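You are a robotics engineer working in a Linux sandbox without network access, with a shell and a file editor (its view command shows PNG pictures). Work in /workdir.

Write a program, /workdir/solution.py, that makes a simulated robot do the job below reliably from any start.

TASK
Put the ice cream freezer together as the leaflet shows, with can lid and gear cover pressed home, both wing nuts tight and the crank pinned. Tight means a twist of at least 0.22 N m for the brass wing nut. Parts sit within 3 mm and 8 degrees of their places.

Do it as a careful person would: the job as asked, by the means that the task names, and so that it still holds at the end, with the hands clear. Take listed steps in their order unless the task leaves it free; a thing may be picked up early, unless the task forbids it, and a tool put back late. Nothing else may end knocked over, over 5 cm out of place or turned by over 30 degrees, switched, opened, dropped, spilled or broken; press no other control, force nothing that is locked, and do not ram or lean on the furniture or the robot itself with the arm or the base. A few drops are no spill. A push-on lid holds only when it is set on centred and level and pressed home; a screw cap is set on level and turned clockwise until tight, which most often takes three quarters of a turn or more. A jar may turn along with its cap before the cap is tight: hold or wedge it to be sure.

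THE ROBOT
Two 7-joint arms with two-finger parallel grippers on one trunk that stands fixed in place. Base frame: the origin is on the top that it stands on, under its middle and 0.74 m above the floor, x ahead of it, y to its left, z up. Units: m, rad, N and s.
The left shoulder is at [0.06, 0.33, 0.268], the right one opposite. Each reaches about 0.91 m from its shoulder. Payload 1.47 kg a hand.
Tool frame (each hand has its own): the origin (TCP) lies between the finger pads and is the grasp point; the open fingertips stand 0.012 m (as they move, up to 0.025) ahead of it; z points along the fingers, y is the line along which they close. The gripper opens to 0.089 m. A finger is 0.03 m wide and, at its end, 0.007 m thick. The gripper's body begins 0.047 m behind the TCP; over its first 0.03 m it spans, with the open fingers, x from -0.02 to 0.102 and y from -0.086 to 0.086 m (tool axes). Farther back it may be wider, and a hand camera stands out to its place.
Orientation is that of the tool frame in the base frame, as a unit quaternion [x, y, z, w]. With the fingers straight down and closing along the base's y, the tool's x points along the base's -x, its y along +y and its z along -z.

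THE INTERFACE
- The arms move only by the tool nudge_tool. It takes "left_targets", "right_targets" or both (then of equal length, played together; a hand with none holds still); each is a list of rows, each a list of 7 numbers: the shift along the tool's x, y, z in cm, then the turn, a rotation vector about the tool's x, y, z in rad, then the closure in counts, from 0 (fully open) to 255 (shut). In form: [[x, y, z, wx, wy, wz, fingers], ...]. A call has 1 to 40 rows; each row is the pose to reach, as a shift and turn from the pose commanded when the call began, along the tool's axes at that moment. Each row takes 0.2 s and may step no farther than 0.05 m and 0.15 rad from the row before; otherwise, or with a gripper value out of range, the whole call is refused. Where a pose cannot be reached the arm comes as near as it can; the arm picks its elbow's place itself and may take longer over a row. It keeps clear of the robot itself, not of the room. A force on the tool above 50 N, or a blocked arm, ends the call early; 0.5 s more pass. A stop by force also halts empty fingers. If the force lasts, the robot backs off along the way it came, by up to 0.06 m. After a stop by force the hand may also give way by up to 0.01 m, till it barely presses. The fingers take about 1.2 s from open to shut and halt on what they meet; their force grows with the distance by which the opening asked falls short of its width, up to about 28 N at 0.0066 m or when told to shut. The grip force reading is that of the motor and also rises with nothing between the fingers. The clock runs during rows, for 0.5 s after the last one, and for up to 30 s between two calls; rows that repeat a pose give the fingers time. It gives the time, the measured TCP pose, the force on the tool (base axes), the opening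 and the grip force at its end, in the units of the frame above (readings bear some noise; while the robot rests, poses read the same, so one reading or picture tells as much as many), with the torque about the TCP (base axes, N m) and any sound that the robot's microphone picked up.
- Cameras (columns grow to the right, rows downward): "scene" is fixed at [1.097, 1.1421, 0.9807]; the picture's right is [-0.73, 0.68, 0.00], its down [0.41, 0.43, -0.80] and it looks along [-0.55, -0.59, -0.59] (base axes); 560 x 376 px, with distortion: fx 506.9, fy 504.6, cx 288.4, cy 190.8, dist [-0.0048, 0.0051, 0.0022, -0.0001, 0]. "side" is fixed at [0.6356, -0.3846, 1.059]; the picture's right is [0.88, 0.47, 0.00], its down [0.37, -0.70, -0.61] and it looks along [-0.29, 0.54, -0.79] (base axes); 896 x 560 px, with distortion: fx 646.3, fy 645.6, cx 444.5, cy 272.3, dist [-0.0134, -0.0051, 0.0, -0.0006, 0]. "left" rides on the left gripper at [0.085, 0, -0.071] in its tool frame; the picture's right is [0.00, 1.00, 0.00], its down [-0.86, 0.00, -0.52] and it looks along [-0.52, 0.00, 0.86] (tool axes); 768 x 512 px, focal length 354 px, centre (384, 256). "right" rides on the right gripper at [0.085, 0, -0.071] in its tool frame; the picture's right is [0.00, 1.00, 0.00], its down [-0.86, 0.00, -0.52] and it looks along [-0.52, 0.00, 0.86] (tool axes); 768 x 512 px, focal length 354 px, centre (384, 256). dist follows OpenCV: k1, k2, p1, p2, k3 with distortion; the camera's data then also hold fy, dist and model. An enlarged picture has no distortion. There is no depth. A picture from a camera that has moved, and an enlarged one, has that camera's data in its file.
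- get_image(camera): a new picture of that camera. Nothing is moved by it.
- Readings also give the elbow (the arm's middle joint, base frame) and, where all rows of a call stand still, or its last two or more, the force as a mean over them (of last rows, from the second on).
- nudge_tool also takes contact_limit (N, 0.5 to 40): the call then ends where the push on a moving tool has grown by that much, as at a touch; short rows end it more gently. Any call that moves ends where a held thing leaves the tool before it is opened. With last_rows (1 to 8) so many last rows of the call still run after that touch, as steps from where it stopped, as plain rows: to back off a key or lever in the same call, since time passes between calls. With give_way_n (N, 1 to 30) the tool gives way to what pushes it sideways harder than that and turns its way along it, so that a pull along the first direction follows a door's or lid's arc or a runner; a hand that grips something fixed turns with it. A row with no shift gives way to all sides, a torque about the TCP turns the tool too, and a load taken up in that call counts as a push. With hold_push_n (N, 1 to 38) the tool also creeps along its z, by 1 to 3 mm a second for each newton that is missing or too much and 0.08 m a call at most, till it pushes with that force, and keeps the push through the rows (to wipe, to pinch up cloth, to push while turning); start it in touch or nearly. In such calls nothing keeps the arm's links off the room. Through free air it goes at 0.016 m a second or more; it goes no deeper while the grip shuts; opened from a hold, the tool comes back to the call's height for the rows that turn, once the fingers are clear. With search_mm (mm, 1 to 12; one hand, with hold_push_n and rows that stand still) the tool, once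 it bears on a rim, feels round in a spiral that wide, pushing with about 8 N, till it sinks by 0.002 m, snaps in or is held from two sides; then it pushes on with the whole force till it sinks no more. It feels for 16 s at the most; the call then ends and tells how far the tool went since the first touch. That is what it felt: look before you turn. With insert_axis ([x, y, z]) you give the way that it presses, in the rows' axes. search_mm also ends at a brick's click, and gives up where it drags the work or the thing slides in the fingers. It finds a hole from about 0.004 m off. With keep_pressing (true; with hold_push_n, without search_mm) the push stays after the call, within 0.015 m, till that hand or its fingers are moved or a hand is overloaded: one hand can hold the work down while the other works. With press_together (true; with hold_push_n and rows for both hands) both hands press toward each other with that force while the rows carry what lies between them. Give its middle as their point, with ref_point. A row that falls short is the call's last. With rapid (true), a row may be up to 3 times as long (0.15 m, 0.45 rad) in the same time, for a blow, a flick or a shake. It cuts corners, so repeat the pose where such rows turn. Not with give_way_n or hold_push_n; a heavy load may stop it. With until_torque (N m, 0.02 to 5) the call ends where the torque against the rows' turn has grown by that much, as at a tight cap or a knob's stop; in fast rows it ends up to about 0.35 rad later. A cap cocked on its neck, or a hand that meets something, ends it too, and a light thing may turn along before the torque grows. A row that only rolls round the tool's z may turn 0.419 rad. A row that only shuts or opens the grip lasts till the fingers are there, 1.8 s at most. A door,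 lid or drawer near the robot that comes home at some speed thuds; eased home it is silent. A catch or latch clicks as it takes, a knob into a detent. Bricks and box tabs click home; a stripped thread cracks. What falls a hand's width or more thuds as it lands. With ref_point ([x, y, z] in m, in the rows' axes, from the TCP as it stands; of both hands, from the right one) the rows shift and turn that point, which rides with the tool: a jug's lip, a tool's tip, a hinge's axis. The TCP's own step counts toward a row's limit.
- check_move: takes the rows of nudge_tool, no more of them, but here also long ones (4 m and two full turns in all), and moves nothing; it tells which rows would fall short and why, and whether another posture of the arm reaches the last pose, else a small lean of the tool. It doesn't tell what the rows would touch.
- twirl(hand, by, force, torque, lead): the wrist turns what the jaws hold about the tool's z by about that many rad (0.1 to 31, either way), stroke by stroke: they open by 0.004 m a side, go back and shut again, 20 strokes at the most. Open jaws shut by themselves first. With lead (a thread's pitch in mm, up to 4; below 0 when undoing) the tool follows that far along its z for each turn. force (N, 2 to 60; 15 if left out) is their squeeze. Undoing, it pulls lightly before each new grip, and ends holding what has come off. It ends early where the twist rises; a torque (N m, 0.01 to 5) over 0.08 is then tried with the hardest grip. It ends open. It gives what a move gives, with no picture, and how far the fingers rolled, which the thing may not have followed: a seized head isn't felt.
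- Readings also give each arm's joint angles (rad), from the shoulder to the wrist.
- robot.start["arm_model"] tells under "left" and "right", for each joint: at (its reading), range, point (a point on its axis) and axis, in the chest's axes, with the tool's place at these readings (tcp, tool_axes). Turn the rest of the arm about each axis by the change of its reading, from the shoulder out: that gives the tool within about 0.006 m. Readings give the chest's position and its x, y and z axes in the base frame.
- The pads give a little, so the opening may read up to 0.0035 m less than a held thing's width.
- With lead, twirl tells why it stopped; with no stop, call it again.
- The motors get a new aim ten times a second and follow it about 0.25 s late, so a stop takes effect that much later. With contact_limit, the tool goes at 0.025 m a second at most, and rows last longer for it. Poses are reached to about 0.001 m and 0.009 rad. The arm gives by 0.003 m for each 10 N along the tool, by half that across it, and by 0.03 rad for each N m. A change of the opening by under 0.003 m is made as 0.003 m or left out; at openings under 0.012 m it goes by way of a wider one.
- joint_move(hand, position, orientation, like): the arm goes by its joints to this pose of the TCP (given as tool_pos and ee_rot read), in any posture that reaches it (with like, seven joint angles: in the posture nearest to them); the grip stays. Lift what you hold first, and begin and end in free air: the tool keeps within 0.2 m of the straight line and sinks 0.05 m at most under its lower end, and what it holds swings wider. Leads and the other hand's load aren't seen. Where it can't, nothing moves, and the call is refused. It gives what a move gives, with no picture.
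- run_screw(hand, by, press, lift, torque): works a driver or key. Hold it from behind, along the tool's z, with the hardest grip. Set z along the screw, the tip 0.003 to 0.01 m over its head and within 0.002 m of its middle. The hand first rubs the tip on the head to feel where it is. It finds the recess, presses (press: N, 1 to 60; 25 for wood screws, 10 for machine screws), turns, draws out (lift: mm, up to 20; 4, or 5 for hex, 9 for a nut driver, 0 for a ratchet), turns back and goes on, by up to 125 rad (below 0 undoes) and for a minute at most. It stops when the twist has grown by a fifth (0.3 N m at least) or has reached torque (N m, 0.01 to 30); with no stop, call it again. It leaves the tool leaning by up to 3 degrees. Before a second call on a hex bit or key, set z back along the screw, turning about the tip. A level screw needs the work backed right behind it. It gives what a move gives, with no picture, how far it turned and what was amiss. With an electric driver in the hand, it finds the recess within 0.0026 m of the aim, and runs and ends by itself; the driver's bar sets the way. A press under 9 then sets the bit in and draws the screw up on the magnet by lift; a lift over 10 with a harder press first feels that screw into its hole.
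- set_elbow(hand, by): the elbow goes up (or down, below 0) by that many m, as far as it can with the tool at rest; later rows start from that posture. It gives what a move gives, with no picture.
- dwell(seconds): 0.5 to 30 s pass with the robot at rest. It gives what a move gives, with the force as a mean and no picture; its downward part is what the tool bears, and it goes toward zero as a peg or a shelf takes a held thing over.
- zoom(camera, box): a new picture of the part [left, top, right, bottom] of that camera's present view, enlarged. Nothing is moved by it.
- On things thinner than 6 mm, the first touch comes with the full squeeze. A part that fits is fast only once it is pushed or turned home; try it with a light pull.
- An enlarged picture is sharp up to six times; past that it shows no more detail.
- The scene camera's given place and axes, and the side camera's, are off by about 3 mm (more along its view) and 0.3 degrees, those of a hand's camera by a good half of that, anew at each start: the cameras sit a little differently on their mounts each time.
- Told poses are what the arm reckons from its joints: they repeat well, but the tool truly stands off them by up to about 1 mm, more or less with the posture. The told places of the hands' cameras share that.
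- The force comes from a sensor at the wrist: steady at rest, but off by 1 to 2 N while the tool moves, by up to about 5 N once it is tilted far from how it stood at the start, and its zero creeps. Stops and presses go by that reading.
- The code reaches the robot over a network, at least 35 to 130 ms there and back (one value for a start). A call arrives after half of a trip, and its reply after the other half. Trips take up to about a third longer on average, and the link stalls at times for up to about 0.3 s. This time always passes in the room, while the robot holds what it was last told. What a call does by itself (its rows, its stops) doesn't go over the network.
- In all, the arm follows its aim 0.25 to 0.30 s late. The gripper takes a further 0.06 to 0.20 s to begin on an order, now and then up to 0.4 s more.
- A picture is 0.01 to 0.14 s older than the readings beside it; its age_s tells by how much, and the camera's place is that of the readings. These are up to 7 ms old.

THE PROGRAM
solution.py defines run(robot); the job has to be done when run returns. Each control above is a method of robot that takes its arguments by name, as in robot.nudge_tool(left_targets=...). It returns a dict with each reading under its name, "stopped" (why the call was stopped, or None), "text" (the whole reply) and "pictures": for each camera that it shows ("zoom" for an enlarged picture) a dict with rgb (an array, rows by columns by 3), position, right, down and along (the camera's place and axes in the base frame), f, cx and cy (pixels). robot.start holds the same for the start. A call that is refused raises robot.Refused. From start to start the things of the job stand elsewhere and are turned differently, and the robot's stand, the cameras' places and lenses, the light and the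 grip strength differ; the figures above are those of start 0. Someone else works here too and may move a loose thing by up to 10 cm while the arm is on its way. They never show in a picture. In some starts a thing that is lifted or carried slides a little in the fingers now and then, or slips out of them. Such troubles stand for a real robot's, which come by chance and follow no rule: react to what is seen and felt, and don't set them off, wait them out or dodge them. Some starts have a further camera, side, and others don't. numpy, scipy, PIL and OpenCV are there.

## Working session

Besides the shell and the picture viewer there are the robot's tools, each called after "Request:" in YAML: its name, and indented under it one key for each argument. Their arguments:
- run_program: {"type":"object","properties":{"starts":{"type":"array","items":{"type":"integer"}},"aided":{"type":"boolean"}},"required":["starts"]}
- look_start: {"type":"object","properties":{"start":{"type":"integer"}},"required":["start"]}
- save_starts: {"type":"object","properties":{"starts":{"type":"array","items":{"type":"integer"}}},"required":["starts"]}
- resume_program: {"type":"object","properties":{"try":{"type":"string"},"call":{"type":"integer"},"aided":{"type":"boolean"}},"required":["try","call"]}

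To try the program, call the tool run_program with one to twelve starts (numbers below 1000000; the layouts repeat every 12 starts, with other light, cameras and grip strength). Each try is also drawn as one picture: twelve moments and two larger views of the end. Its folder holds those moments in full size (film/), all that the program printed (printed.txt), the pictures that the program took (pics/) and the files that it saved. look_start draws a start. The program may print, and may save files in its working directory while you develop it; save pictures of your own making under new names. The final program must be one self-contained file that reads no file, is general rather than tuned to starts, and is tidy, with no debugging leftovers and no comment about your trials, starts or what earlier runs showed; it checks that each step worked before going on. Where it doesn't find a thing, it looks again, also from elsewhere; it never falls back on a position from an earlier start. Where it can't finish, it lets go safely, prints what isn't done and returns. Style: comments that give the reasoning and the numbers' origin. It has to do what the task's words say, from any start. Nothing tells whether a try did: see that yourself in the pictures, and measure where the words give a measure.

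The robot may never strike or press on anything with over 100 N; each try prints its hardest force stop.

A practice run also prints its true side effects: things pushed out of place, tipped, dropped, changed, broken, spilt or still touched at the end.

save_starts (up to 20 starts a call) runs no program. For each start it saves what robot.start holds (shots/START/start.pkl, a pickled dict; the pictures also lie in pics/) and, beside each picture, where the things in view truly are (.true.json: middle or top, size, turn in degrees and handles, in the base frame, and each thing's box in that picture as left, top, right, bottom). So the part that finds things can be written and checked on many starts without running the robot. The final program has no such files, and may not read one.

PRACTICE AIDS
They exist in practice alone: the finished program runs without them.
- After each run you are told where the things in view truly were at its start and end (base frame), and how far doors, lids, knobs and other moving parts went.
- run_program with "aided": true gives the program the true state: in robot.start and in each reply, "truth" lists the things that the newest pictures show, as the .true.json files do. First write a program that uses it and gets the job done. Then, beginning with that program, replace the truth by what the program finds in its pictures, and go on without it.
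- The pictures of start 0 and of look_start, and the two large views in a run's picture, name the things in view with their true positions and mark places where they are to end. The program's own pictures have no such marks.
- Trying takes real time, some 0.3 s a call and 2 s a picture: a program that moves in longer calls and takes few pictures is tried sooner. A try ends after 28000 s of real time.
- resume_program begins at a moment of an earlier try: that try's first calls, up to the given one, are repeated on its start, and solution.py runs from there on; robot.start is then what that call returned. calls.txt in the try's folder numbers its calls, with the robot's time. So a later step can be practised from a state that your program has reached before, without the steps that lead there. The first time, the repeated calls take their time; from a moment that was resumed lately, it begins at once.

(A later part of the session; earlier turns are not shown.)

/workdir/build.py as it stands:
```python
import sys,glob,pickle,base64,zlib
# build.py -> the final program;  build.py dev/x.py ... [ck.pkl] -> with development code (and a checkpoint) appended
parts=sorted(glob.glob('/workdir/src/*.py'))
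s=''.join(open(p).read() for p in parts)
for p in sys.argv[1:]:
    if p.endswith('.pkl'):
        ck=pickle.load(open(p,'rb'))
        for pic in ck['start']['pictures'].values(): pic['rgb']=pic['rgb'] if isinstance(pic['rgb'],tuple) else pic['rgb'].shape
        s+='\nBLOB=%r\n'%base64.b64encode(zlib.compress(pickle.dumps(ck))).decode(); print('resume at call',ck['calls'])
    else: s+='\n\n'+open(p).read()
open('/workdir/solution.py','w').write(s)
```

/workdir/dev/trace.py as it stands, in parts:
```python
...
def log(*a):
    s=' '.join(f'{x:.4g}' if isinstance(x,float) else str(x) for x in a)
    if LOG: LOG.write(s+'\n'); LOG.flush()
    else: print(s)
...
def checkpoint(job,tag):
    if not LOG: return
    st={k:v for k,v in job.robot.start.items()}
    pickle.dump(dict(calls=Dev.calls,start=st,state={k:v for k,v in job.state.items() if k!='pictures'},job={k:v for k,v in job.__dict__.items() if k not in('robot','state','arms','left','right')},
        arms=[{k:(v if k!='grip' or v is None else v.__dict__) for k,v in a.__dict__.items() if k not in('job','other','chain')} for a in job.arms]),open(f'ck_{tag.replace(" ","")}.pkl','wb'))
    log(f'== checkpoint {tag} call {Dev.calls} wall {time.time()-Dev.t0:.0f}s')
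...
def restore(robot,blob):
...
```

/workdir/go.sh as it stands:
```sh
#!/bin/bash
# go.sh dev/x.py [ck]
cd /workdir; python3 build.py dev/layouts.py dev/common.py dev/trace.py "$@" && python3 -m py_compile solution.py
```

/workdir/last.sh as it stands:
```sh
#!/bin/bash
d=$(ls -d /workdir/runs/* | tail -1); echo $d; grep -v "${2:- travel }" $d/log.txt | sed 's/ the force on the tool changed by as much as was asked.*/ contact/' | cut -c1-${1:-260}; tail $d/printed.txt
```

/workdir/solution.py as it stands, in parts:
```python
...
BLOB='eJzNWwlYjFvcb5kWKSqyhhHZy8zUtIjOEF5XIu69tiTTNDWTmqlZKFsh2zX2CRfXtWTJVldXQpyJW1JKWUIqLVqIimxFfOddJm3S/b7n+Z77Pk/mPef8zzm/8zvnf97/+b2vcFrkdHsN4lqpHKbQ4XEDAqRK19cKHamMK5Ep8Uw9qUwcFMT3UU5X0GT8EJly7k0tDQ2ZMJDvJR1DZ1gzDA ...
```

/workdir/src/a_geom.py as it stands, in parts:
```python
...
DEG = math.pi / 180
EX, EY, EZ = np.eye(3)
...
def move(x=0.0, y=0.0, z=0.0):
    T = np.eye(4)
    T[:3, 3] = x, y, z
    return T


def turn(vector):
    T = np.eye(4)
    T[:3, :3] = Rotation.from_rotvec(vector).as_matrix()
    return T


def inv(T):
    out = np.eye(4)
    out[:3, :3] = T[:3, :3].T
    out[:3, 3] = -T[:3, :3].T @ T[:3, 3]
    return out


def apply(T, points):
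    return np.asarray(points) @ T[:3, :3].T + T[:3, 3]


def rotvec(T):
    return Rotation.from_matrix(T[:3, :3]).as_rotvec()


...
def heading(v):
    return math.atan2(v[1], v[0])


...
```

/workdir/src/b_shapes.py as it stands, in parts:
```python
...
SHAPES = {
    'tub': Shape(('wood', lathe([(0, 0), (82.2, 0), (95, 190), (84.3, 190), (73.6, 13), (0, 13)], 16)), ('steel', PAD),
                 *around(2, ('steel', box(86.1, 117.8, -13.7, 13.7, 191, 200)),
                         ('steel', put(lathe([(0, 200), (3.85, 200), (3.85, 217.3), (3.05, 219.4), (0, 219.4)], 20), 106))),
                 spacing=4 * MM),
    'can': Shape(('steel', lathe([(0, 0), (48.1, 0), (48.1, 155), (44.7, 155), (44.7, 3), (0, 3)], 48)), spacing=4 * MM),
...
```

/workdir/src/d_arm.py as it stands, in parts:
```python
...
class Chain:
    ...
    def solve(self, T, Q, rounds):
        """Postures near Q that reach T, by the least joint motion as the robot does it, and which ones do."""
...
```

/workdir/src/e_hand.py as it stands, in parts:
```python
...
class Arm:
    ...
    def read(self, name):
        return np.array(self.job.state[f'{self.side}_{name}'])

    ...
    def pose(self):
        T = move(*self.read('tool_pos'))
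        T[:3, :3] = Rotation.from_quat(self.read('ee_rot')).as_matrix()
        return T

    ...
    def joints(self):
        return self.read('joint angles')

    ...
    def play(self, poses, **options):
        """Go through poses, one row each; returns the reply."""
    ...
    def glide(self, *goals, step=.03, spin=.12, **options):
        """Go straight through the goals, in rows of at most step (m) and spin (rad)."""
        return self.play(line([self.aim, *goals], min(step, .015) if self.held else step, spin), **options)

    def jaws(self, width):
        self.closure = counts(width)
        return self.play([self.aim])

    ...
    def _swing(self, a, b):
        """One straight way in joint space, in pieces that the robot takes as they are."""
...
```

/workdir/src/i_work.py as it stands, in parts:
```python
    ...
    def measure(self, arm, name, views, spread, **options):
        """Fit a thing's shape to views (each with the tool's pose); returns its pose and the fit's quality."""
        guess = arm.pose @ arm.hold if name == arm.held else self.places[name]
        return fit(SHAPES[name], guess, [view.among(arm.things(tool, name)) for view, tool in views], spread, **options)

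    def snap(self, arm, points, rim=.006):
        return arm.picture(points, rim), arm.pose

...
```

```bash
cd /workdir; tail -n 14 runs/020_start7/log.txt | cut -c1-200; ./last.sh 300 xxx
```

```text
230 t=385.6 travel l [171.6 189.9 446.6] F [0.  0.3 0.1] M [-0.04  0.   -0.03] w=18.0  
231 t=386.5 travel l [171.9 189.9 446.5] F [0.  0.3 0.1] M [-0.06  0.01 -0.03] w=18.0  
232 t=389.3 travel l [171.8 190.2 267.4] F [-0.3  0.   0.3] M [ 0.02 -0.04 -0.03] w=18.0  
233 t=390.6 sight l [131.9 190.1 266.5] F [0.  0.2 0. ] M [-0.03  0.   -0.03] w=18.0  
235 t=392.5 sight l [ 91.9 109.6 266.7] F [0.  0.1 0.2] M [-0.03 -0.01 -0.02] w=18.0  
237 t=394.7 sight l [172.2 190.4 266.6] F [-0.1  0.   0.2] M [-0.01  0.   -0.02] w=18.0  
  fit#56 sight tub n=2 q=[0.73 0.75] d= [ 0.02 -0.79  0.26] r= [-0.    0.    0.07]
238 t=395.6 insert l [171.7 189.  258.7] F [-0.3  0.1  0.1] M [-0.02 -0.03 -0.03] w=18.0  
  fit#57 inspect nut n=1 q=[0.75] d= [ 0.06  0.05 -0.08] r= [ 0.16 -0.04  0.37]
  fit#58 inspect nut n=1 q=[0.73] d= [ 0.16  0.05 -0.2 ] r= [ 0.18 -0.01  0.34]
240 t=397.0 insert l [171.8 188.9 251.2] F [-0.1  0.1  0.1] M [ 0.   -0.01 -0.02] w=18.0  
241 t=399.3 insert l [171.8 189.5 245.7] F [ 0.  -0.1  0.9] M [ 0.01  0.   -0.01] w=18.0 {'contact_limit': 5} stopped in row 9 (left hand): the force on the tool changed by as much as was asked; the c
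SHORT nut 1 8.51 lean [0. 0. 0.]
== checkpoint nuton call 241 wall 598s
/workdir/runs/021_start7
[ 0.831 -1.15   0.049  2.782  0.04   1.497  0.525] [-0.043 -0.013 27.37 ] [  0.046  -0.209 -18.622]
242 t=401.1 spin l [171.9 189.5 245.4] F [-0.6  1.3  3.3] M [-0.02  0.01  0.01] w=18.0 {'hold_push_n': 4} 
243 t=402.9 spin l [172.2 189.5 245.1] F [-1.   1.8  4.7] M [0.03 0.04 0.  ] w=18.0 {'hold_push_n': 4} 
244 t=404.7 spin l [172.  189.5 245. ] F [-0.7  0.9  3.8] M [-0.03  0.01  0.01] w=18.0 {'hold_push_n': 4} 
245 t=406.5 spin l [172.  189.1 244.7] F [-0.1  1.   3.3] M [-0.02  0.    0.  ] w=18.0 {'hold_push_n': 4} 
247 t=407.6 jaws l [172.3 188.9 243.4] F [0.1 0.1 0.3] M [-0.01  0.03 -0.03] w=26.0  
249 t=408.6 run l [172.4 189.1 268.4] F [-0.1  0.   0.2] M [ 0.   -0.01 -0.03] w=26.0  
250 t=413.8 spin l [172.1 189.3 268.1] F [0.  0.1 0.4] M [ 0.    0.   -0.03] w=26.0  
251 t=415.4 run l [172.3 188.9 243.5] F [0.2 0.1 0.5] M [-0.01  0.04 -0.03] w=26.0 {'contact_limit': 5} 
252 t=416.8 jaws l [172.3 189.  243.3] F [0.1 0.6 0.5] M [-0.01  0.   -0.03] w=18.0  
253 t=421.9 spin l [172.  189.1 242.4] F [-1.3  0.7  3.1] M [0.04 0.04 0.01] w=18.0 {'hold_push_n': 3, 'until_torque': 0.2} 
[ 1.665 -1.293 -0.464  2.747 -0.436  1.655 -1.972]
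254 t=423.1 jaws l [172.  189.1 241.1] F [0.1 0.1 0.5] M [-0.01  0.03 -0.02] w=26.0  
256 t=424.2 run l [172.3 188.8 266.5] F [-0.1  0.2  0.4] M [-0.01 -0.01 -0.02] w=26.0  
257 t=429.3 spin l [172.5 189.4 266.5] F [0.  0.1 0.3] M [-0.02  0.   -0.02] w=26.0  
258 t=430.9 run l [172.6 189.6 241.6] F [-0.1  0.2  0.6] M [-0.03 -0.01 -0.02] w=26.0 {'contact_limit': 5} 
259 t=432.3 jaws l [172.4 189.3 241.6] F [-0.7 -1.6  0.6] M [-0.03  0.   -0.02] w=18.0  
260 t=437.5 spin l [171.8 189.1 240.7] F [-3.3  2.5  2.5] M [-0.02  0.04  0.02] w=18.0 {'hold_push_n': 3, 'until_torque': 0.2} 
[ 1.588 -1.253 -0.433  2.754 -0.394  1.623 -2.039]
261 t=439.1 jaws l [171.8 189.1 240.6] F [-0.2  0.2  0.5] M [-0.01 -0.02 -0.02] w=26.0  
263 t=440.1 run l [172.  189.3 265.3] F [0.  0.1 0. ] M [-0.01  0.02 -0.03] w=26.0  
264 t=445.3 spin l [172.3 189.5 265. ] F [0.2 0.  0.6] M [ 0.01  0.03 -0.03] w=26.0  
265 t=446.9 run l [172.2 189.7 240.6] F [ 0.  -0.1  0.2] M [ 0.02  0.   -0.02] w=26.0 {'contact_limit': 5} 
266 t=448.3 jaws l [172.2 189.6 240.6] F [-0.3 -0.6  0.6] M [ 0.02 -0.01 -0.02] w=18.0  
267 t=453.5 spin l [171.7 189.2 239.7] F [-2.4  2.7  2.4] M [0.01 0.11 0.02] w=18.0 {'hold_push_n': 3, 'until_torque': 0.2} 
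[ 1.518 -1.232 -0.398  2.763 -0.36   1.595 -2.091]
```

```bash
cd /workdir; cat > dev/x3.py <<'E'
def run(robot):
    job=restore(robot,BLOB); arm=next(a for a in job.arms if a.held); name=arm.held
    nut=arm.pose@arm.hold; low=move(z=.2105-nut[2,3])@arm.aim
    q0=arm.chain.solve(low@inv(arm.pose)@arm.chain.pose(arm.joints),arm.joints[None],8)[0][0]
    def spin(by,step,**k):
        return arm.play([arm.aim@turn(EZ*a) for a in np.linspace(0,by,int(abs(by)/step)+2)[1:]],**k)
    for stroke in range(18):
        r=spin(math.pi,.4 if stroke<8 else .15,hold_push_n=3,until_torque=.1); log(arm.joints)
        if r['stopped']:
            for k in range(12):
                spin(.04,.05); 
                if abs(arm.read('ft_torque')[2])>.34: break
            break
        job.places[name]=nut; arm.held=None; arm.jaws(.056)
        if stroke%3==0:
            T,q=job.measure(arm,name,[job.snap(arm,apply(nut,SHAPES[name].faces.reshape(-1,3)))],(.0003,.0003,.002,.005,.005,.2)); nut=T; log('Z',(T[:3,3]*1e3).round(2),rotvec(T)/DEG)
        arm._swing(arm.joints,q0); arm.jaws(0)
    arm.play([arm.aim]*5); arm.held=None; arm.jaws(.056)
    job.places[name]=move(*nut[:2,3],.21)@turn(EZ*heading(arm.pose[:3,0]))
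    T,q=job.measure(arm,name,[job.snap(arm,apply(nut,SHAPES[name].faces.reshape(-1,3)))],(.0003,.0003,.002,.005,.005,.2)); log('Z',(T[:3,3]*1e3).round(2),rotvec(T)/DEG)
    job.places[name]=T; arm.glide(arm.aim@move(z=-.07)); checkpoint(job,'afternut1')
E
./go.sh dev/x3.py runs/020_start7/ck_nuton.pkl
```

```text
resume at call 241
```

Request:
resume_program:
  try: "020_start7"
  call: 241

```text
start 7: the program ran to its end; ended at 543 s after 62 calls; force stops 0; side effects: none; picture: runs/022_start7/film.png
truly, at the start (base frame, m): ice cream tub middle [0.27, 0.251, 0.11], turned 90.0 degrees; cream can middle [0.165, 0.066, 0.078], turned 6.0 degrees; ice cream dasher middle [0.377, 0.034, 0.032], turned -77.0 degrees; gear frame middle [0.266, 0.451, 0.016], turned 91.0 degrees; bevel gear middle [0.175, 0.64, 0.013], turned 49.0 degrees; freezer crank middle [0.401, 0.502, 0.013], turned 87.0 degrees; crank pin middle [0.473, 0.339, 0.02], turned -175.0 degrees; cream can lid middle [0.234, -0.084, 0.014], turned 75.0 degrees; brass wing nut middle [0.447, 0.209, 0.009], turned 6.0 degrees; brass wing nut middle [0.427, 0.262, 0.009], turned 28.0 degrees; gear cover middle [0.295, 0.648, 0.018], turned 112.0 degrees; leaflet middle [-0.011, 0.695, 0.133], turned 83.0 degrees
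truly, at the end (base frame, m): ice cream tub middle [0.274, 0.213, 0.11], turned 102.0 degrees; cream can middle [0.275, 0.212, 0.102], turned 47.0 degrees; ice cream dasher middle [0.275, 0.212, 0.131], turned 59.0 degrees; gear frame middle [0.263, 0.263, 0.216], turned 102.0 degrees; bevel gear middle [0.175, 0.64, 0.013], turned 49.0 degrees; freezer crank middle [0.401, 0.502, 0.013], turned 87.0 degrees; crank pin middle [0.473, 0.339, 0.02], turned -175.0 degrees; cream can lid middle [0.275, 0.212, 0.184], turned 124.0 degrees; brass wing nut middle [0.447, 0.209, 0.009], turned 6.0 degrees; brass wing nut middle [0.171, 0.189, 0.222], turned -33.0 degrees; gear cover middle [0.295, 0.648, 0.018], turned 112.0 degrees
```

```bash
cd /workdir; ./last.sh 200 'w=5[56]' | sed "s/{'hold_push_n.*1}//"
```

```text
/workdir/runs/022_start7
242 t=402.2 spin l [171.6 189.1 244.7] F [-0.1  0.   0.4] M [-0.12  0.01 -0.04] w=18.0  
[ 1.763 -1.353 -0.483  2.744 -0.489  1.702 -1.888]
  fit#1 run nut n=1 q=[0.74] d= [-0.17 -0.29 -0.79] r= [ 0.07 -0.19  0.49]
Z [171.8  189.06 217.44] [  0.148  -0.382 -18.134]
246 t=408.5 jaws l [171.5 189.1 237.9] F [-2.5 -0.9  0.9] M [-0.06  0.02 -0.04] w=16.4  stopped in row 1 (left hand): the held thing left the tool; the commanded pose is now the measured one
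247 t=411.9 spin l [171.3 189.  236.9] F [-0.5 -0.2  0.5] M [-0.01  0.01  0.01] w=16.8  
[ 1.723 -1.354 -0.483  2.773 -0.485  1.674 -1.916]
250 t=418.3 jaws l [172.1 188.8 238.5] F [-1.2 -1.1  0.3] M [-0.03 -0.02 -0.02] w=16.8  
251 t=421.6 spin l [171.  189.  237.4] F [-5.2 -1.5  2.5] M [-0.02  0.01  0.01] w=16.8  
[ 1.723 -1.349 -0.485  2.768 -0.482  1.674 -1.92 ]
254 t=428.7 jaws l [171.7 189.  238.2] F [-1.  -0.6  0.8] M [-0.03  0.05 -0.01] w=16.8  
255 t=431.8 spin l [171.  189.5 237.2] F [-4.8 -1.4  2.7] M [0.04 0.19 0.01] w=16.8  
[ 1.726 -1.356 -0.487  2.772 -0.483  1.676 -1.92 ]
  fit#2 run nut n=1 q=[0.72] d= [-0.03  0.13 -2.13] r= [-0.07 -0.   20.33]
Z [171.76 189.2  215.31] [ 0.144 -0.362  2.196]
259 t=439.2 jaws l [172.1 189.1 238.1] F [-0.2  0.   0.4] M [-0.07  0.05 -0.01] w=16.8  
260 t=442.1 spin l [170.6 189.4 236.9] F [-5.  -0.9  2.3] M [0.13 0.17 0.01] w=16.8  
[ 1.717 -1.353 -0.482  2.773 -0.48   1.672 -1.925]
263 t=449.4 jaws l [172.6 189.  237.8] F [0.8 1.4 0.5] M [-0.01  0.   -0.03] w=16.8  
264 t=453.2 spin l [169.9 189.9 236.9] F [-6.4  3.1  2.7] M [0.04 0.21 0.  ] w=16.8  
[ 1.721 -1.351 -0.48   2.772 -0.478  1.676 -1.918]
267 t=460.1 jaws l [172.  189.2 238.1] F [0.2 0.2 0.3] M [ 0.01  0.06 -0.02] w=16.8  
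268 t=463.4 spin l [170.3 189.7 237.1] F [-8.5 -0.2  2.4] M [ 0.14  0.16 -0.01] w=16.8  
[ 1.719 -1.347 -0.483  2.77  -0.478  1.676 -1.923]
  fit#3 run nut n=1 q=[0.72] d= [-0.04  0.03 -2.34] r= [-0.05  0.05 -0.02]
Z [171.71 189.22 212.97] [ 0.094 -0.314  2.173]
272 t=470.9 jaws l [171.5 189.2 237.7] F [-1.8 -0.8  0.6] M [ 0.    0.05 -0.02] w=16.8  
273 t=474.3 spin l [170.3 189.3 236.8] F [-5.9 -0.6  4.2] M [0.08 0.21 0.01] w=16.8  
[ 1.719 -1.353 -0.482  2.773 -0.48   1.672 -1.911]
276 t=481.4 jaws l [172.1 189.1 238.1] F [-1.3 -1.5  0.3] M [-0.05  0.06 -0.02] w=16.8  
277 t=488.2 spin l [170.2 189.5 236.9] F [-7.3 -0.7  0.7] M [0.06 0.11 0.01] w=16.8  
[ 1.723 -1.349 -0.483  2.77  -0.478  1.676 -1.915]
280 t=495.3 jaws l [172.  188.9 238.2] F [-1.4 -0.9  0.6] M [-0.1  -0.01 -0.02] w=16.8  
281 t=500.1 spin l [169.8 189.8 237.1] F [-7.7 -0.7  2.8] M [0.17 0.15 0.  ] w=16.8  
[ 1.726 -1.353 -0.483  2.772 -0.48   1.677 -1.915]
  fit#4 run nut n=1 q=[0.72] d= [-0.08 -0.05 -2.11] r= [0.02 0.04 0.48]
Z [171.62 189.18 210.85] [ 0.119 -0.278  2.651]
285 t=507.1 jaws l [171.7 189.2 238.3] F [-0.7 -0.5  0.7] M [-0.02  0.05  0.01] w=16.8  
286 t=511.9 spin l [169.8 189.6 237.2] F [-7.5  0.2  2.9] M [0.12 0.18 0.  ] w=16.8  
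[ 1.726 -1.354 -0.483  2.772 -0.48   1.677 -1.916]
289 t=519.1 jaws l [172.1 189.1 238.3] F [-1.   0.6  0.8] M [-0.02 -0.04 -0.03] w=16.8  
290 t=525.9 spin l [169.7 189.3 237.4] F [-7.6  0.4  2.6] M [0.15 0.16 0.01] w=16.8  
[ 1.721 -1.347 -0.48   2.77  -0.476  1.674 -1.916]
293 t=532.8 jaws l [171.9 188.9 238.6] F [-1.8 -1.9  0.6] M [-0.01  0.05  0.01] w=16.8  
294 t=534.3 spin l [171.7 188.6 238.4] F [0.1 0.1 0.5] M [-0.13  0.05 -0.15] w=16.8  stopped in row 5 (left hand): the torque grew by the amount asked; the comma
[ 0.934 -1.152 -0.017  2.805 -0.021  1.478  0.148]
295 t=535.1 spin l [171.6 188.7 238.4] F [-0.5  0.3  0.9] M [0.05 0.12 0.2 ] w=16.8  
296 t=535.8 spin l [171.6 188.7 238.4] F [ 0.  -0.4  0.5] M [0.08 0.   0.23] w=16.8  
297 t=536.6 spin l [171.6 188.7 238.4] F [-0.5  0.5  0.3] M [-0.09 -0.12  0.21] w=16.8  
298 t=537.4 spin l [171.6 188.7 238.4] F [-0.5  0.3  0.3] M [-0.1  -0.13  0.27] w=16.8  
299 t=538.2 spin l [171.6 188.6 238.4] F [-1.2 -0.1  0.7] M [-0.05 -0.13  0.41] w=16.8  
300 t=539.8 run l [171.6 188.7 238.4] F [-0.3 -0.2  0.5] M [-0.08  0.    0.31] w=16.8  
  fit#5 run nut n=1 q=[0.69] d= [-0.23 -0.13  0.47] r= [ 0.07  0.04 23.3 ]
Z [171.37 189.07 210.47] [  0.038   0.071 -32.907]
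== checkpoint afternut1 call 303 wall 288s
```

```bash
cd /workdir; ls; wc -l src/* dev/*.py; cat build.py go.sh last.sh sum.sh
```

```text
__pycache__
build.py
dev
go.sh
last.sh
pics
runs
shots
solution.py
src
start0
sum.sh
   198 src/a_geom.py
    52 src/b_shapes.py
   200 src/c_vision.py
   155 src/c_wsearch.py
   284 src/d_arm.py
   185 src/e_hand.py
   120 src/f_parts.py
   113 src/g_plan.py
   193 src/h_job.py
   152 src/i_work.py
    72 src/j_fit.py
    70 dev/ba.py
    31 dev/common.py
     8 dev/det.py
     7 dev/f1.py
    19 dev/f2.py
    24 dev/fake.py
    23 dev/feas.py
    37 dev/kin.py
     1 dev/layouts.py
    14 dev/map.py
     9 dev/mont.py
    10 dev/off.py
    29 dev/ov.py
    34 dev/photo.py
    67 dev/shapes0.py
    87 dev/trace.py
    23 dev/viz.py
    77 dev/x0.py
    11 dev/x1.py
    23 dev/x2.py
    21 dev/x3.py
  2349 total
import sys,glob,pickle,base64,zlib
# build.py -> the final program;  build.py dev/x.py ... [ck.pkl] -> with development code (and a checkpoint) appended
parts=sorted(glob.glob('/workdir/src/*.py'))
s=''.join(open(p).read() for p in parts)
for p in sys.argv[1:]:
    if p.endswith('.pkl'):
        ck=pickle.load(open(p,'rb'))
        for pic in ck['start']['pictures'].values(): pic['rgb']=pic['rgb'] if isinstance(pic['rgb'],tuple) else pic['rgb'].shape
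        s+='\nBLOB=%r\n'%base64.b64encode(zlib.compress(pickle.dumps(ck))).decode(); print('resume at call',ck['calls'])
    else: s+='\n\n'+open(p).read()
open('/workdir/solution.py','w').write(s)
#!/bin/bash
# go.sh dev/x.py [ck]
cd /workdir; python3 build.py dev/layouts.py dev/common.py dev/trace.py "$@" && python3 -m py_compile solution.py
#!/bin/bash
d=$(ls -d /workdir/runs/* | tail -1); echo $d; grep -v "${2:- travel }" $d/log.txt | sed 's/ the force on the tool changed by as much as was asked.*/ contact/' | cut -c1-${1:-260}; tail $d/printed.txt
#!/bin/bash
for d in /workdir/runs/$1*; do echo "=== $d"; grep -E "${2:-RESULT|SHORT|PLAN|PRINT|JOINTS|REFUSED|heard|left the tool}" $d/log.txt | sed -E 's/F \[.*\] w=/w=/' | cut -c1-${3:-170}; tail -n 1 $d/log.txt | cut -c1-120; done
```

```bash
cd /workdir; cat src/a_geom.py src/b_shapes.py
```

```text
import copy
import functools
import math
from collections import namedtuple
from dataclasses import dataclass

import cv2
import numpy as np
from scipy.spatial import Delaunay, cKDTree
from scipy.spatial.transform import Rotation

MM = 1e-3
DEG = math.pi / 180
EX, EY, EZ = np.eye(3)


class Trouble(Exception):
    """A step did not come out as it should."""


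class Lost(Trouble):
    """A thing is not where it was thought to be."""

    def __init__(self, name):
        super().__init__(f'the {name} is not where it was')
        self.name = name


# ---------------------------------------------------------------------------
# Poses: 4 x 4 matrices, in m and rad
# ---------------------------------------------------------------------------

def move(x=0.0, y=0.0, z=0.0):
    T = np.eye(4)
    T[:3, 3] = x, y, z
    return T


def turn(vector):
    T = np.eye(4)
    T[:3, :3] = Rotation.from_rotvec(vector).as_matrix()
    return T


def inv(T):
    out = np.eye(4)
    out[:3, :3] = T[:3, :3].T
    out[:3, 3] = -T[:3, :3].T @ T[:3, 3]
    return out


def apply(T, points):
    return np.asarray(points) @ T[:3, :3].T + T[:3, 3]


def rotvec(T):
    return Rotation.from_matrix(T[:3, :3]).as_rotvec()


def norm(v):
    return np.linalg.norm(v, axis=-1)


def unit(v):
    return v / (norm(v)[..., None] + 1e-12)


def heading(v):
    return math.atan2(v[1], v[0])


def wrap(angle, period=2 * math.pi):
    return (angle + period / 2) % period - period / 2


def between(A, B, share):
    """The pose that share of the straight way from A to B."""
    T = A @ turn(rotvec(inv(A) @ B) * share)
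    T[:3, 3] = A[:3, 3] + share * (B[:3, 3] - A[:3, 3])
    return T


def line(poses, step, spin):
    """Poses on the straight ways through poses, at most step (m) and spin (rad) apart, without the first."""
    out = []
    for A, B in zip(poses, poses[1:]):
        count = int(max(norm(B[:3, 3] - A[:3, 3]) / step, norm(rotvec(inv(A) @ B)) / spin)) + 1
        out += [between(A, B, (k + 1) / count) for k in range(count)]
    return out


def displaced(T, step, pivot):
    """T shifted by step[:3] and turned by step[3:] about the point pivot."""
    return move(*(pivot + step[:3])) @ turn(step[3:]) @ move(*-pivot) @ T


# ---------------------------------------------------------------------------
# Shapes: triangle meshes, built from outlines in mm
# ---------------------------------------------------------------------------

def skin(rings):
    """Triangles that join each closed ring of corners to the next."""
    a, d = rings[:-1], rings[1:]
    b, c = np.roll(a, -1, 1), np.roll(d, -1, 1)
    faces = np.concatenate([np.stack([a, b, c], 2), np.stack([a, c, d], 2)]).reshape(-1, 3, 3)
    area = np.cross(faces[:, 1] - faces[:, 0], faces[:, 2] - faces[:, 0])
    outward = np.einsum('ij,ij', area, faces[:, 0]) > 0
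    return faces[norm(area) > 1e-9][:, ::1 if outward else -1] * MM


def lathe(profile, sides=40):
    """A closed (radius, z) outline swept round z."""
    r, z = np.array(list(profile) + [profile[0]], float).T
    a = (np.arange(sides) + .5) * 2 * math.pi / sides
    return skin(np.stack([np.outer(r, np.cos(a)), np.outer(r, np.sin(a)), np.outer(z, a * 0 + 1)], 2))


def rod(radius, z0, z1, sides=24):
    return lathe([(0, z0), (radius, z0), (radius, z1), (0, z1)], sides)


def prism(outline, z0, z1):
    """A convex (x, y) outline drawn out along z."""
    rim = np.array(outline, float)
    hub = rim * 0 + rim.mean(0)
    return skin(np.array([np.c_[xy, np.full(len(xy), z)] for xy, z in ((hub, z0), (rim, z0), (rim, z1), (hub, z1))]))


def box(x0, x1, y0, y1, z0, z1):
    return prism([(x0, y0), (x1, y0), (x1, y1), (x0, y1)], z0, z1)


def put(faces, x=0, y=0, z=0, about=EZ, by=0):
    """The faces turned by so many degrees, then shifted by so many mm."""
    return apply(move(x * MM, y * MM, z * MM) @ turn(about * by * DEG), faces)


def scatter(faces, spacing):
    """Points all over the faces, about spacing apart, and the face of each."""
    points, owners = [], []
    for k, face in enumerate(faces):
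        # Rows fan out from the corner opposite the shortest side.
        first = np.argmin(norm(np.roll(face, -1, 0) - np.roll(face, -2, 0)))
        a, b, c = np.roll(face, -first, 0)
        u = np.linspace(0, 1, int(max(norm(b - a), norm(c - a)) / spacing * 1.5) + 2)[:, None, None]
        v = np.linspace(0, 1, int(norm(c - b) / spacing * 1.5) + 2)[None, :, None]
        points.append((a + u * (b - a + v * (c - b))).reshape(-1, 3))
        owners.append(np.full(len(points[-1]), k))
    points, owners = np.concatenate(points), np.concatenate(owners)
    keep = np.unique(np.floor(points / spacing + .37).astype(int), axis=0, return_index=True)[1]
    return points[keep], owners[keep]


class Shape:
    """A rigid thing made of (colour, faces) pieces, with the edges a camera may see."""

    def __init__(self, *pieces, spacing=3 * MM):
        self.faces = np.concatenate([faces for _, faces in pieces])
        self.colours = np.concatenate([[colour] * len(faces) for colour, faces in pieces])
        self.normals = unit(np.cross(self.faces[:, 1] - self.faces[:, 0], self.faces[:, 2] - self.faces[:, 0]))
        corners = self.faces.reshape(-1, 3)
        self.middle = (corners.min(0) + corners.max(0)) / 2
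        self.radius = norm(corners - self.middle).max()
        self.spacing, self._cloud = spacing, None
        edges, first = [], 0
        for _, faces in pieces:
            sides = {}
            for k, face in enumerate(np.round(faces * 1e7).astype(int).tolist(), first):
                for i in range(3):
                    sides.setdefault(tuple(sorted((tuple(face[i]), tuple(face[i - 1])))), []).append((k, i))
            edges += [(*pair[0], pair[1][0]) for pair in sides.values() if len(pair) == 2]
            first += len(faces)
        k, i, other = np.array(edges).T
        bend = np.einsum('ij,ij->i', self.normals[k], self.normals[other])
        k, i, other, bend = (x[bend < .9999] for x in (k, i, other, bend))
        self.ends = np.stack([self.faces[k, i], self.faces[k, i - 1]], 1)
        self.sides = np.stack([self.normals[k], self.normals[other]], 1)
        self.sharp = bend < math.cos(32 * DEG)

    def cloud(self):
        """Points on the surface and the face of each."""
        if self._cloud is None:
            self._cloud = scatter(self.faces, self.spacing)
        return self._cloud


def hidden(points, eye, faces):
    """Which points lie behind a face, seen from eye (all in one frame)."""
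    a, b, c = (faces[:, i] - eye for i in range(3))
    volume = np.einsum('ij,ij->i', a, np.cross(b, c))
    front = volume < -1e-15
    rays = (points - eye).astype(np.float32)
    # Each ray as a mix of the three rays to a face's corners: all shares are
    # positive where it passes through the face, and their sum tells the depth.
    shares = [rays @ (np.cross(p[front], q[front]) / volume[front, None]).T.astype(np.float32)
              for p, q in ((b, c), (c, a), (a, b))]
    inside = (shares[0] > -1e-5) & (shares[1] > -1e-5) & (shares[2] > -1e-5)
    return (inside & (sum(shares) > 1 + .4 * MM / norm(rays)[:, None])).any(1)


# ---------------------------------------------------------------------------
# The parts. All sizes are in mm and were measured in close-up pictures.
# ---------------------------------------------------------------------------

def ring(inner, outer, z0, z1, sides=40):
    return lathe([(inner, z0), (outer, z0), (outer, z1), (inner, z1)], sides)


def along_y(faces, z=0):
    return put(faces, z=z, about=EX, by=-90)


def around(count, *pieces):
    """The pieces repeated evenly round z."""
    return [(colour, put(faces, by=360 * k / count)) for k in range(count) for colour, faces in pieces]


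ROOT2 = math.sqrt(2)                # a lathe with four sides makes a square from its half diagonal
WING = put(prism([(8, 2.3), (17.9, 7.2), (23.9, 17.1), (21, 24), (14.2, 23), (8, 10.5)], -1.9, 1.9), about=EX, by=90)

# Upright parts have their origin in the middle of their foot. Tub and frame have x along
# the studs and y toward the crank; the crank has its origin in the middle of its hub.
PAD = box(-13.8, 13.8, 80.2, 95.6, 190, 200)
SHAPES = {
    'tub': Shape(('wood', lathe([(0, 0), (82.2, 0), (95, 190), (84.3, 190), (73.6, 13), (0, 13)], 16)), ('steel', PAD),
                 *around(2, ('steel', box(86.1, 117.8, -13.7, 13.7, 191, 200)),
                         ('steel', put(lathe([(0, 200), (3.85, 200), (3.85, 217.3), (3.05, 219.4), (0, 219.4)], 20), 106))),
                 spacing=4 * MM),
    'can': Shape(('steel', lathe([(0, 0), (48.1, 0), (48.1, 155), (44.7, 155), (44.7, 3), (0, 3)], 48)), spacing=4 * MM),
    'dasher': Shape(('steel', lathe([(0, 0), (2.8, 0), (4.3, 2.4), (4.3, 203.6), (2.8, 206), (0, 206)], 16)),
                    *around(4, ('wood', box(33.4, 43, -1.7, 1.7, 15.3, 131.4)),
                            *(('steel', box(3, 34, -1.2, 1.2, z - 5.3, z + 5.3)) for z in (24.6, 72.8, 121.1)))),
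    'lid': Shape(('steel', lathe([(5, 0), (52.2, 0), (52.2, 12), (14, 12), (14, 28), (5, 28)], 48))),
    'frame': Shape(('green', lathe([(5, 0), (30.1, 0), (30.1, 32), (27, 32), (27, 4), (5, 4)])),
                   ('green', along_y(rod(10.9, 28, 100), 20.3)), ('green', box(-12, 12, 27.5, 100, 0, 9.7)),
                   ('steel', along_y(lathe([(0, 100), (6 * ROOT2, 100), (6 * ROOT2, 132.4), (4 * ROOT2, 136.2), (0, 136.2)], 4), 20.3)),
                   ('dark', put(rod(3.15, 14.25, 26.35, 16), y=126.6)),
                   *around(2, ('green', box(27.5, 119, -12.9, 12.9, 0, 9.7)), ('dark', put(rod(4.6, -.05, 9.75, 20), 106)))),
    'nut': Shape(('brass', ring(4.9, 9.05, 0, 11.1, 24)), *around(2, ('brass', WING)), spacing=2 * MM),
    'gear': Shape(('brass', lathe([(4.8, 0), (22.6, 0), (22.6, 6), (10, 6), (10, 26), (4.8, 26)], 32))),
    'cover': Shape(('green', lathe([(0, 0), (26, 0), (26, 6), (30.1, 6), (30.1, 13.8), (8.3, 17.6), (8.3, 33.2),
                                    (6.6, 35), (0, 35)]))),
    'crank': Shape(('green', along_y(ring(6.35 * ROOT2, 11.87 * ROOT2, -8.75, 8.75, 4))),
                   ('green', box(-6.7, 6.7, -.7, 5.8, -87.5, -11.4)),
                   ('red', along_y(lathe([(0, 5.8), (6.7, 5.8), (10, 16), (11.8, 52), (9.7, 68), (0, 68)], 24), -80))),
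    'pin': Shape(('steel', rod(2.5, 0, 22.7, 16)), ('red', rod(6.1, 22.7, 39.7)), spacing=2 * MM),
    'block': Shape(('wood', box(-22, 22, -22, 22, 0, 28))),
    'leaflet': Shape(('steel', put(prism([(0, 0), (-140, 265), (-193, 0)], -210, 210), about=EX, by=90)), spacing=8 * MM),
}
SHAPES['nut 1'] = SHAPES['nut 2'] = SHAPES['nut']
```

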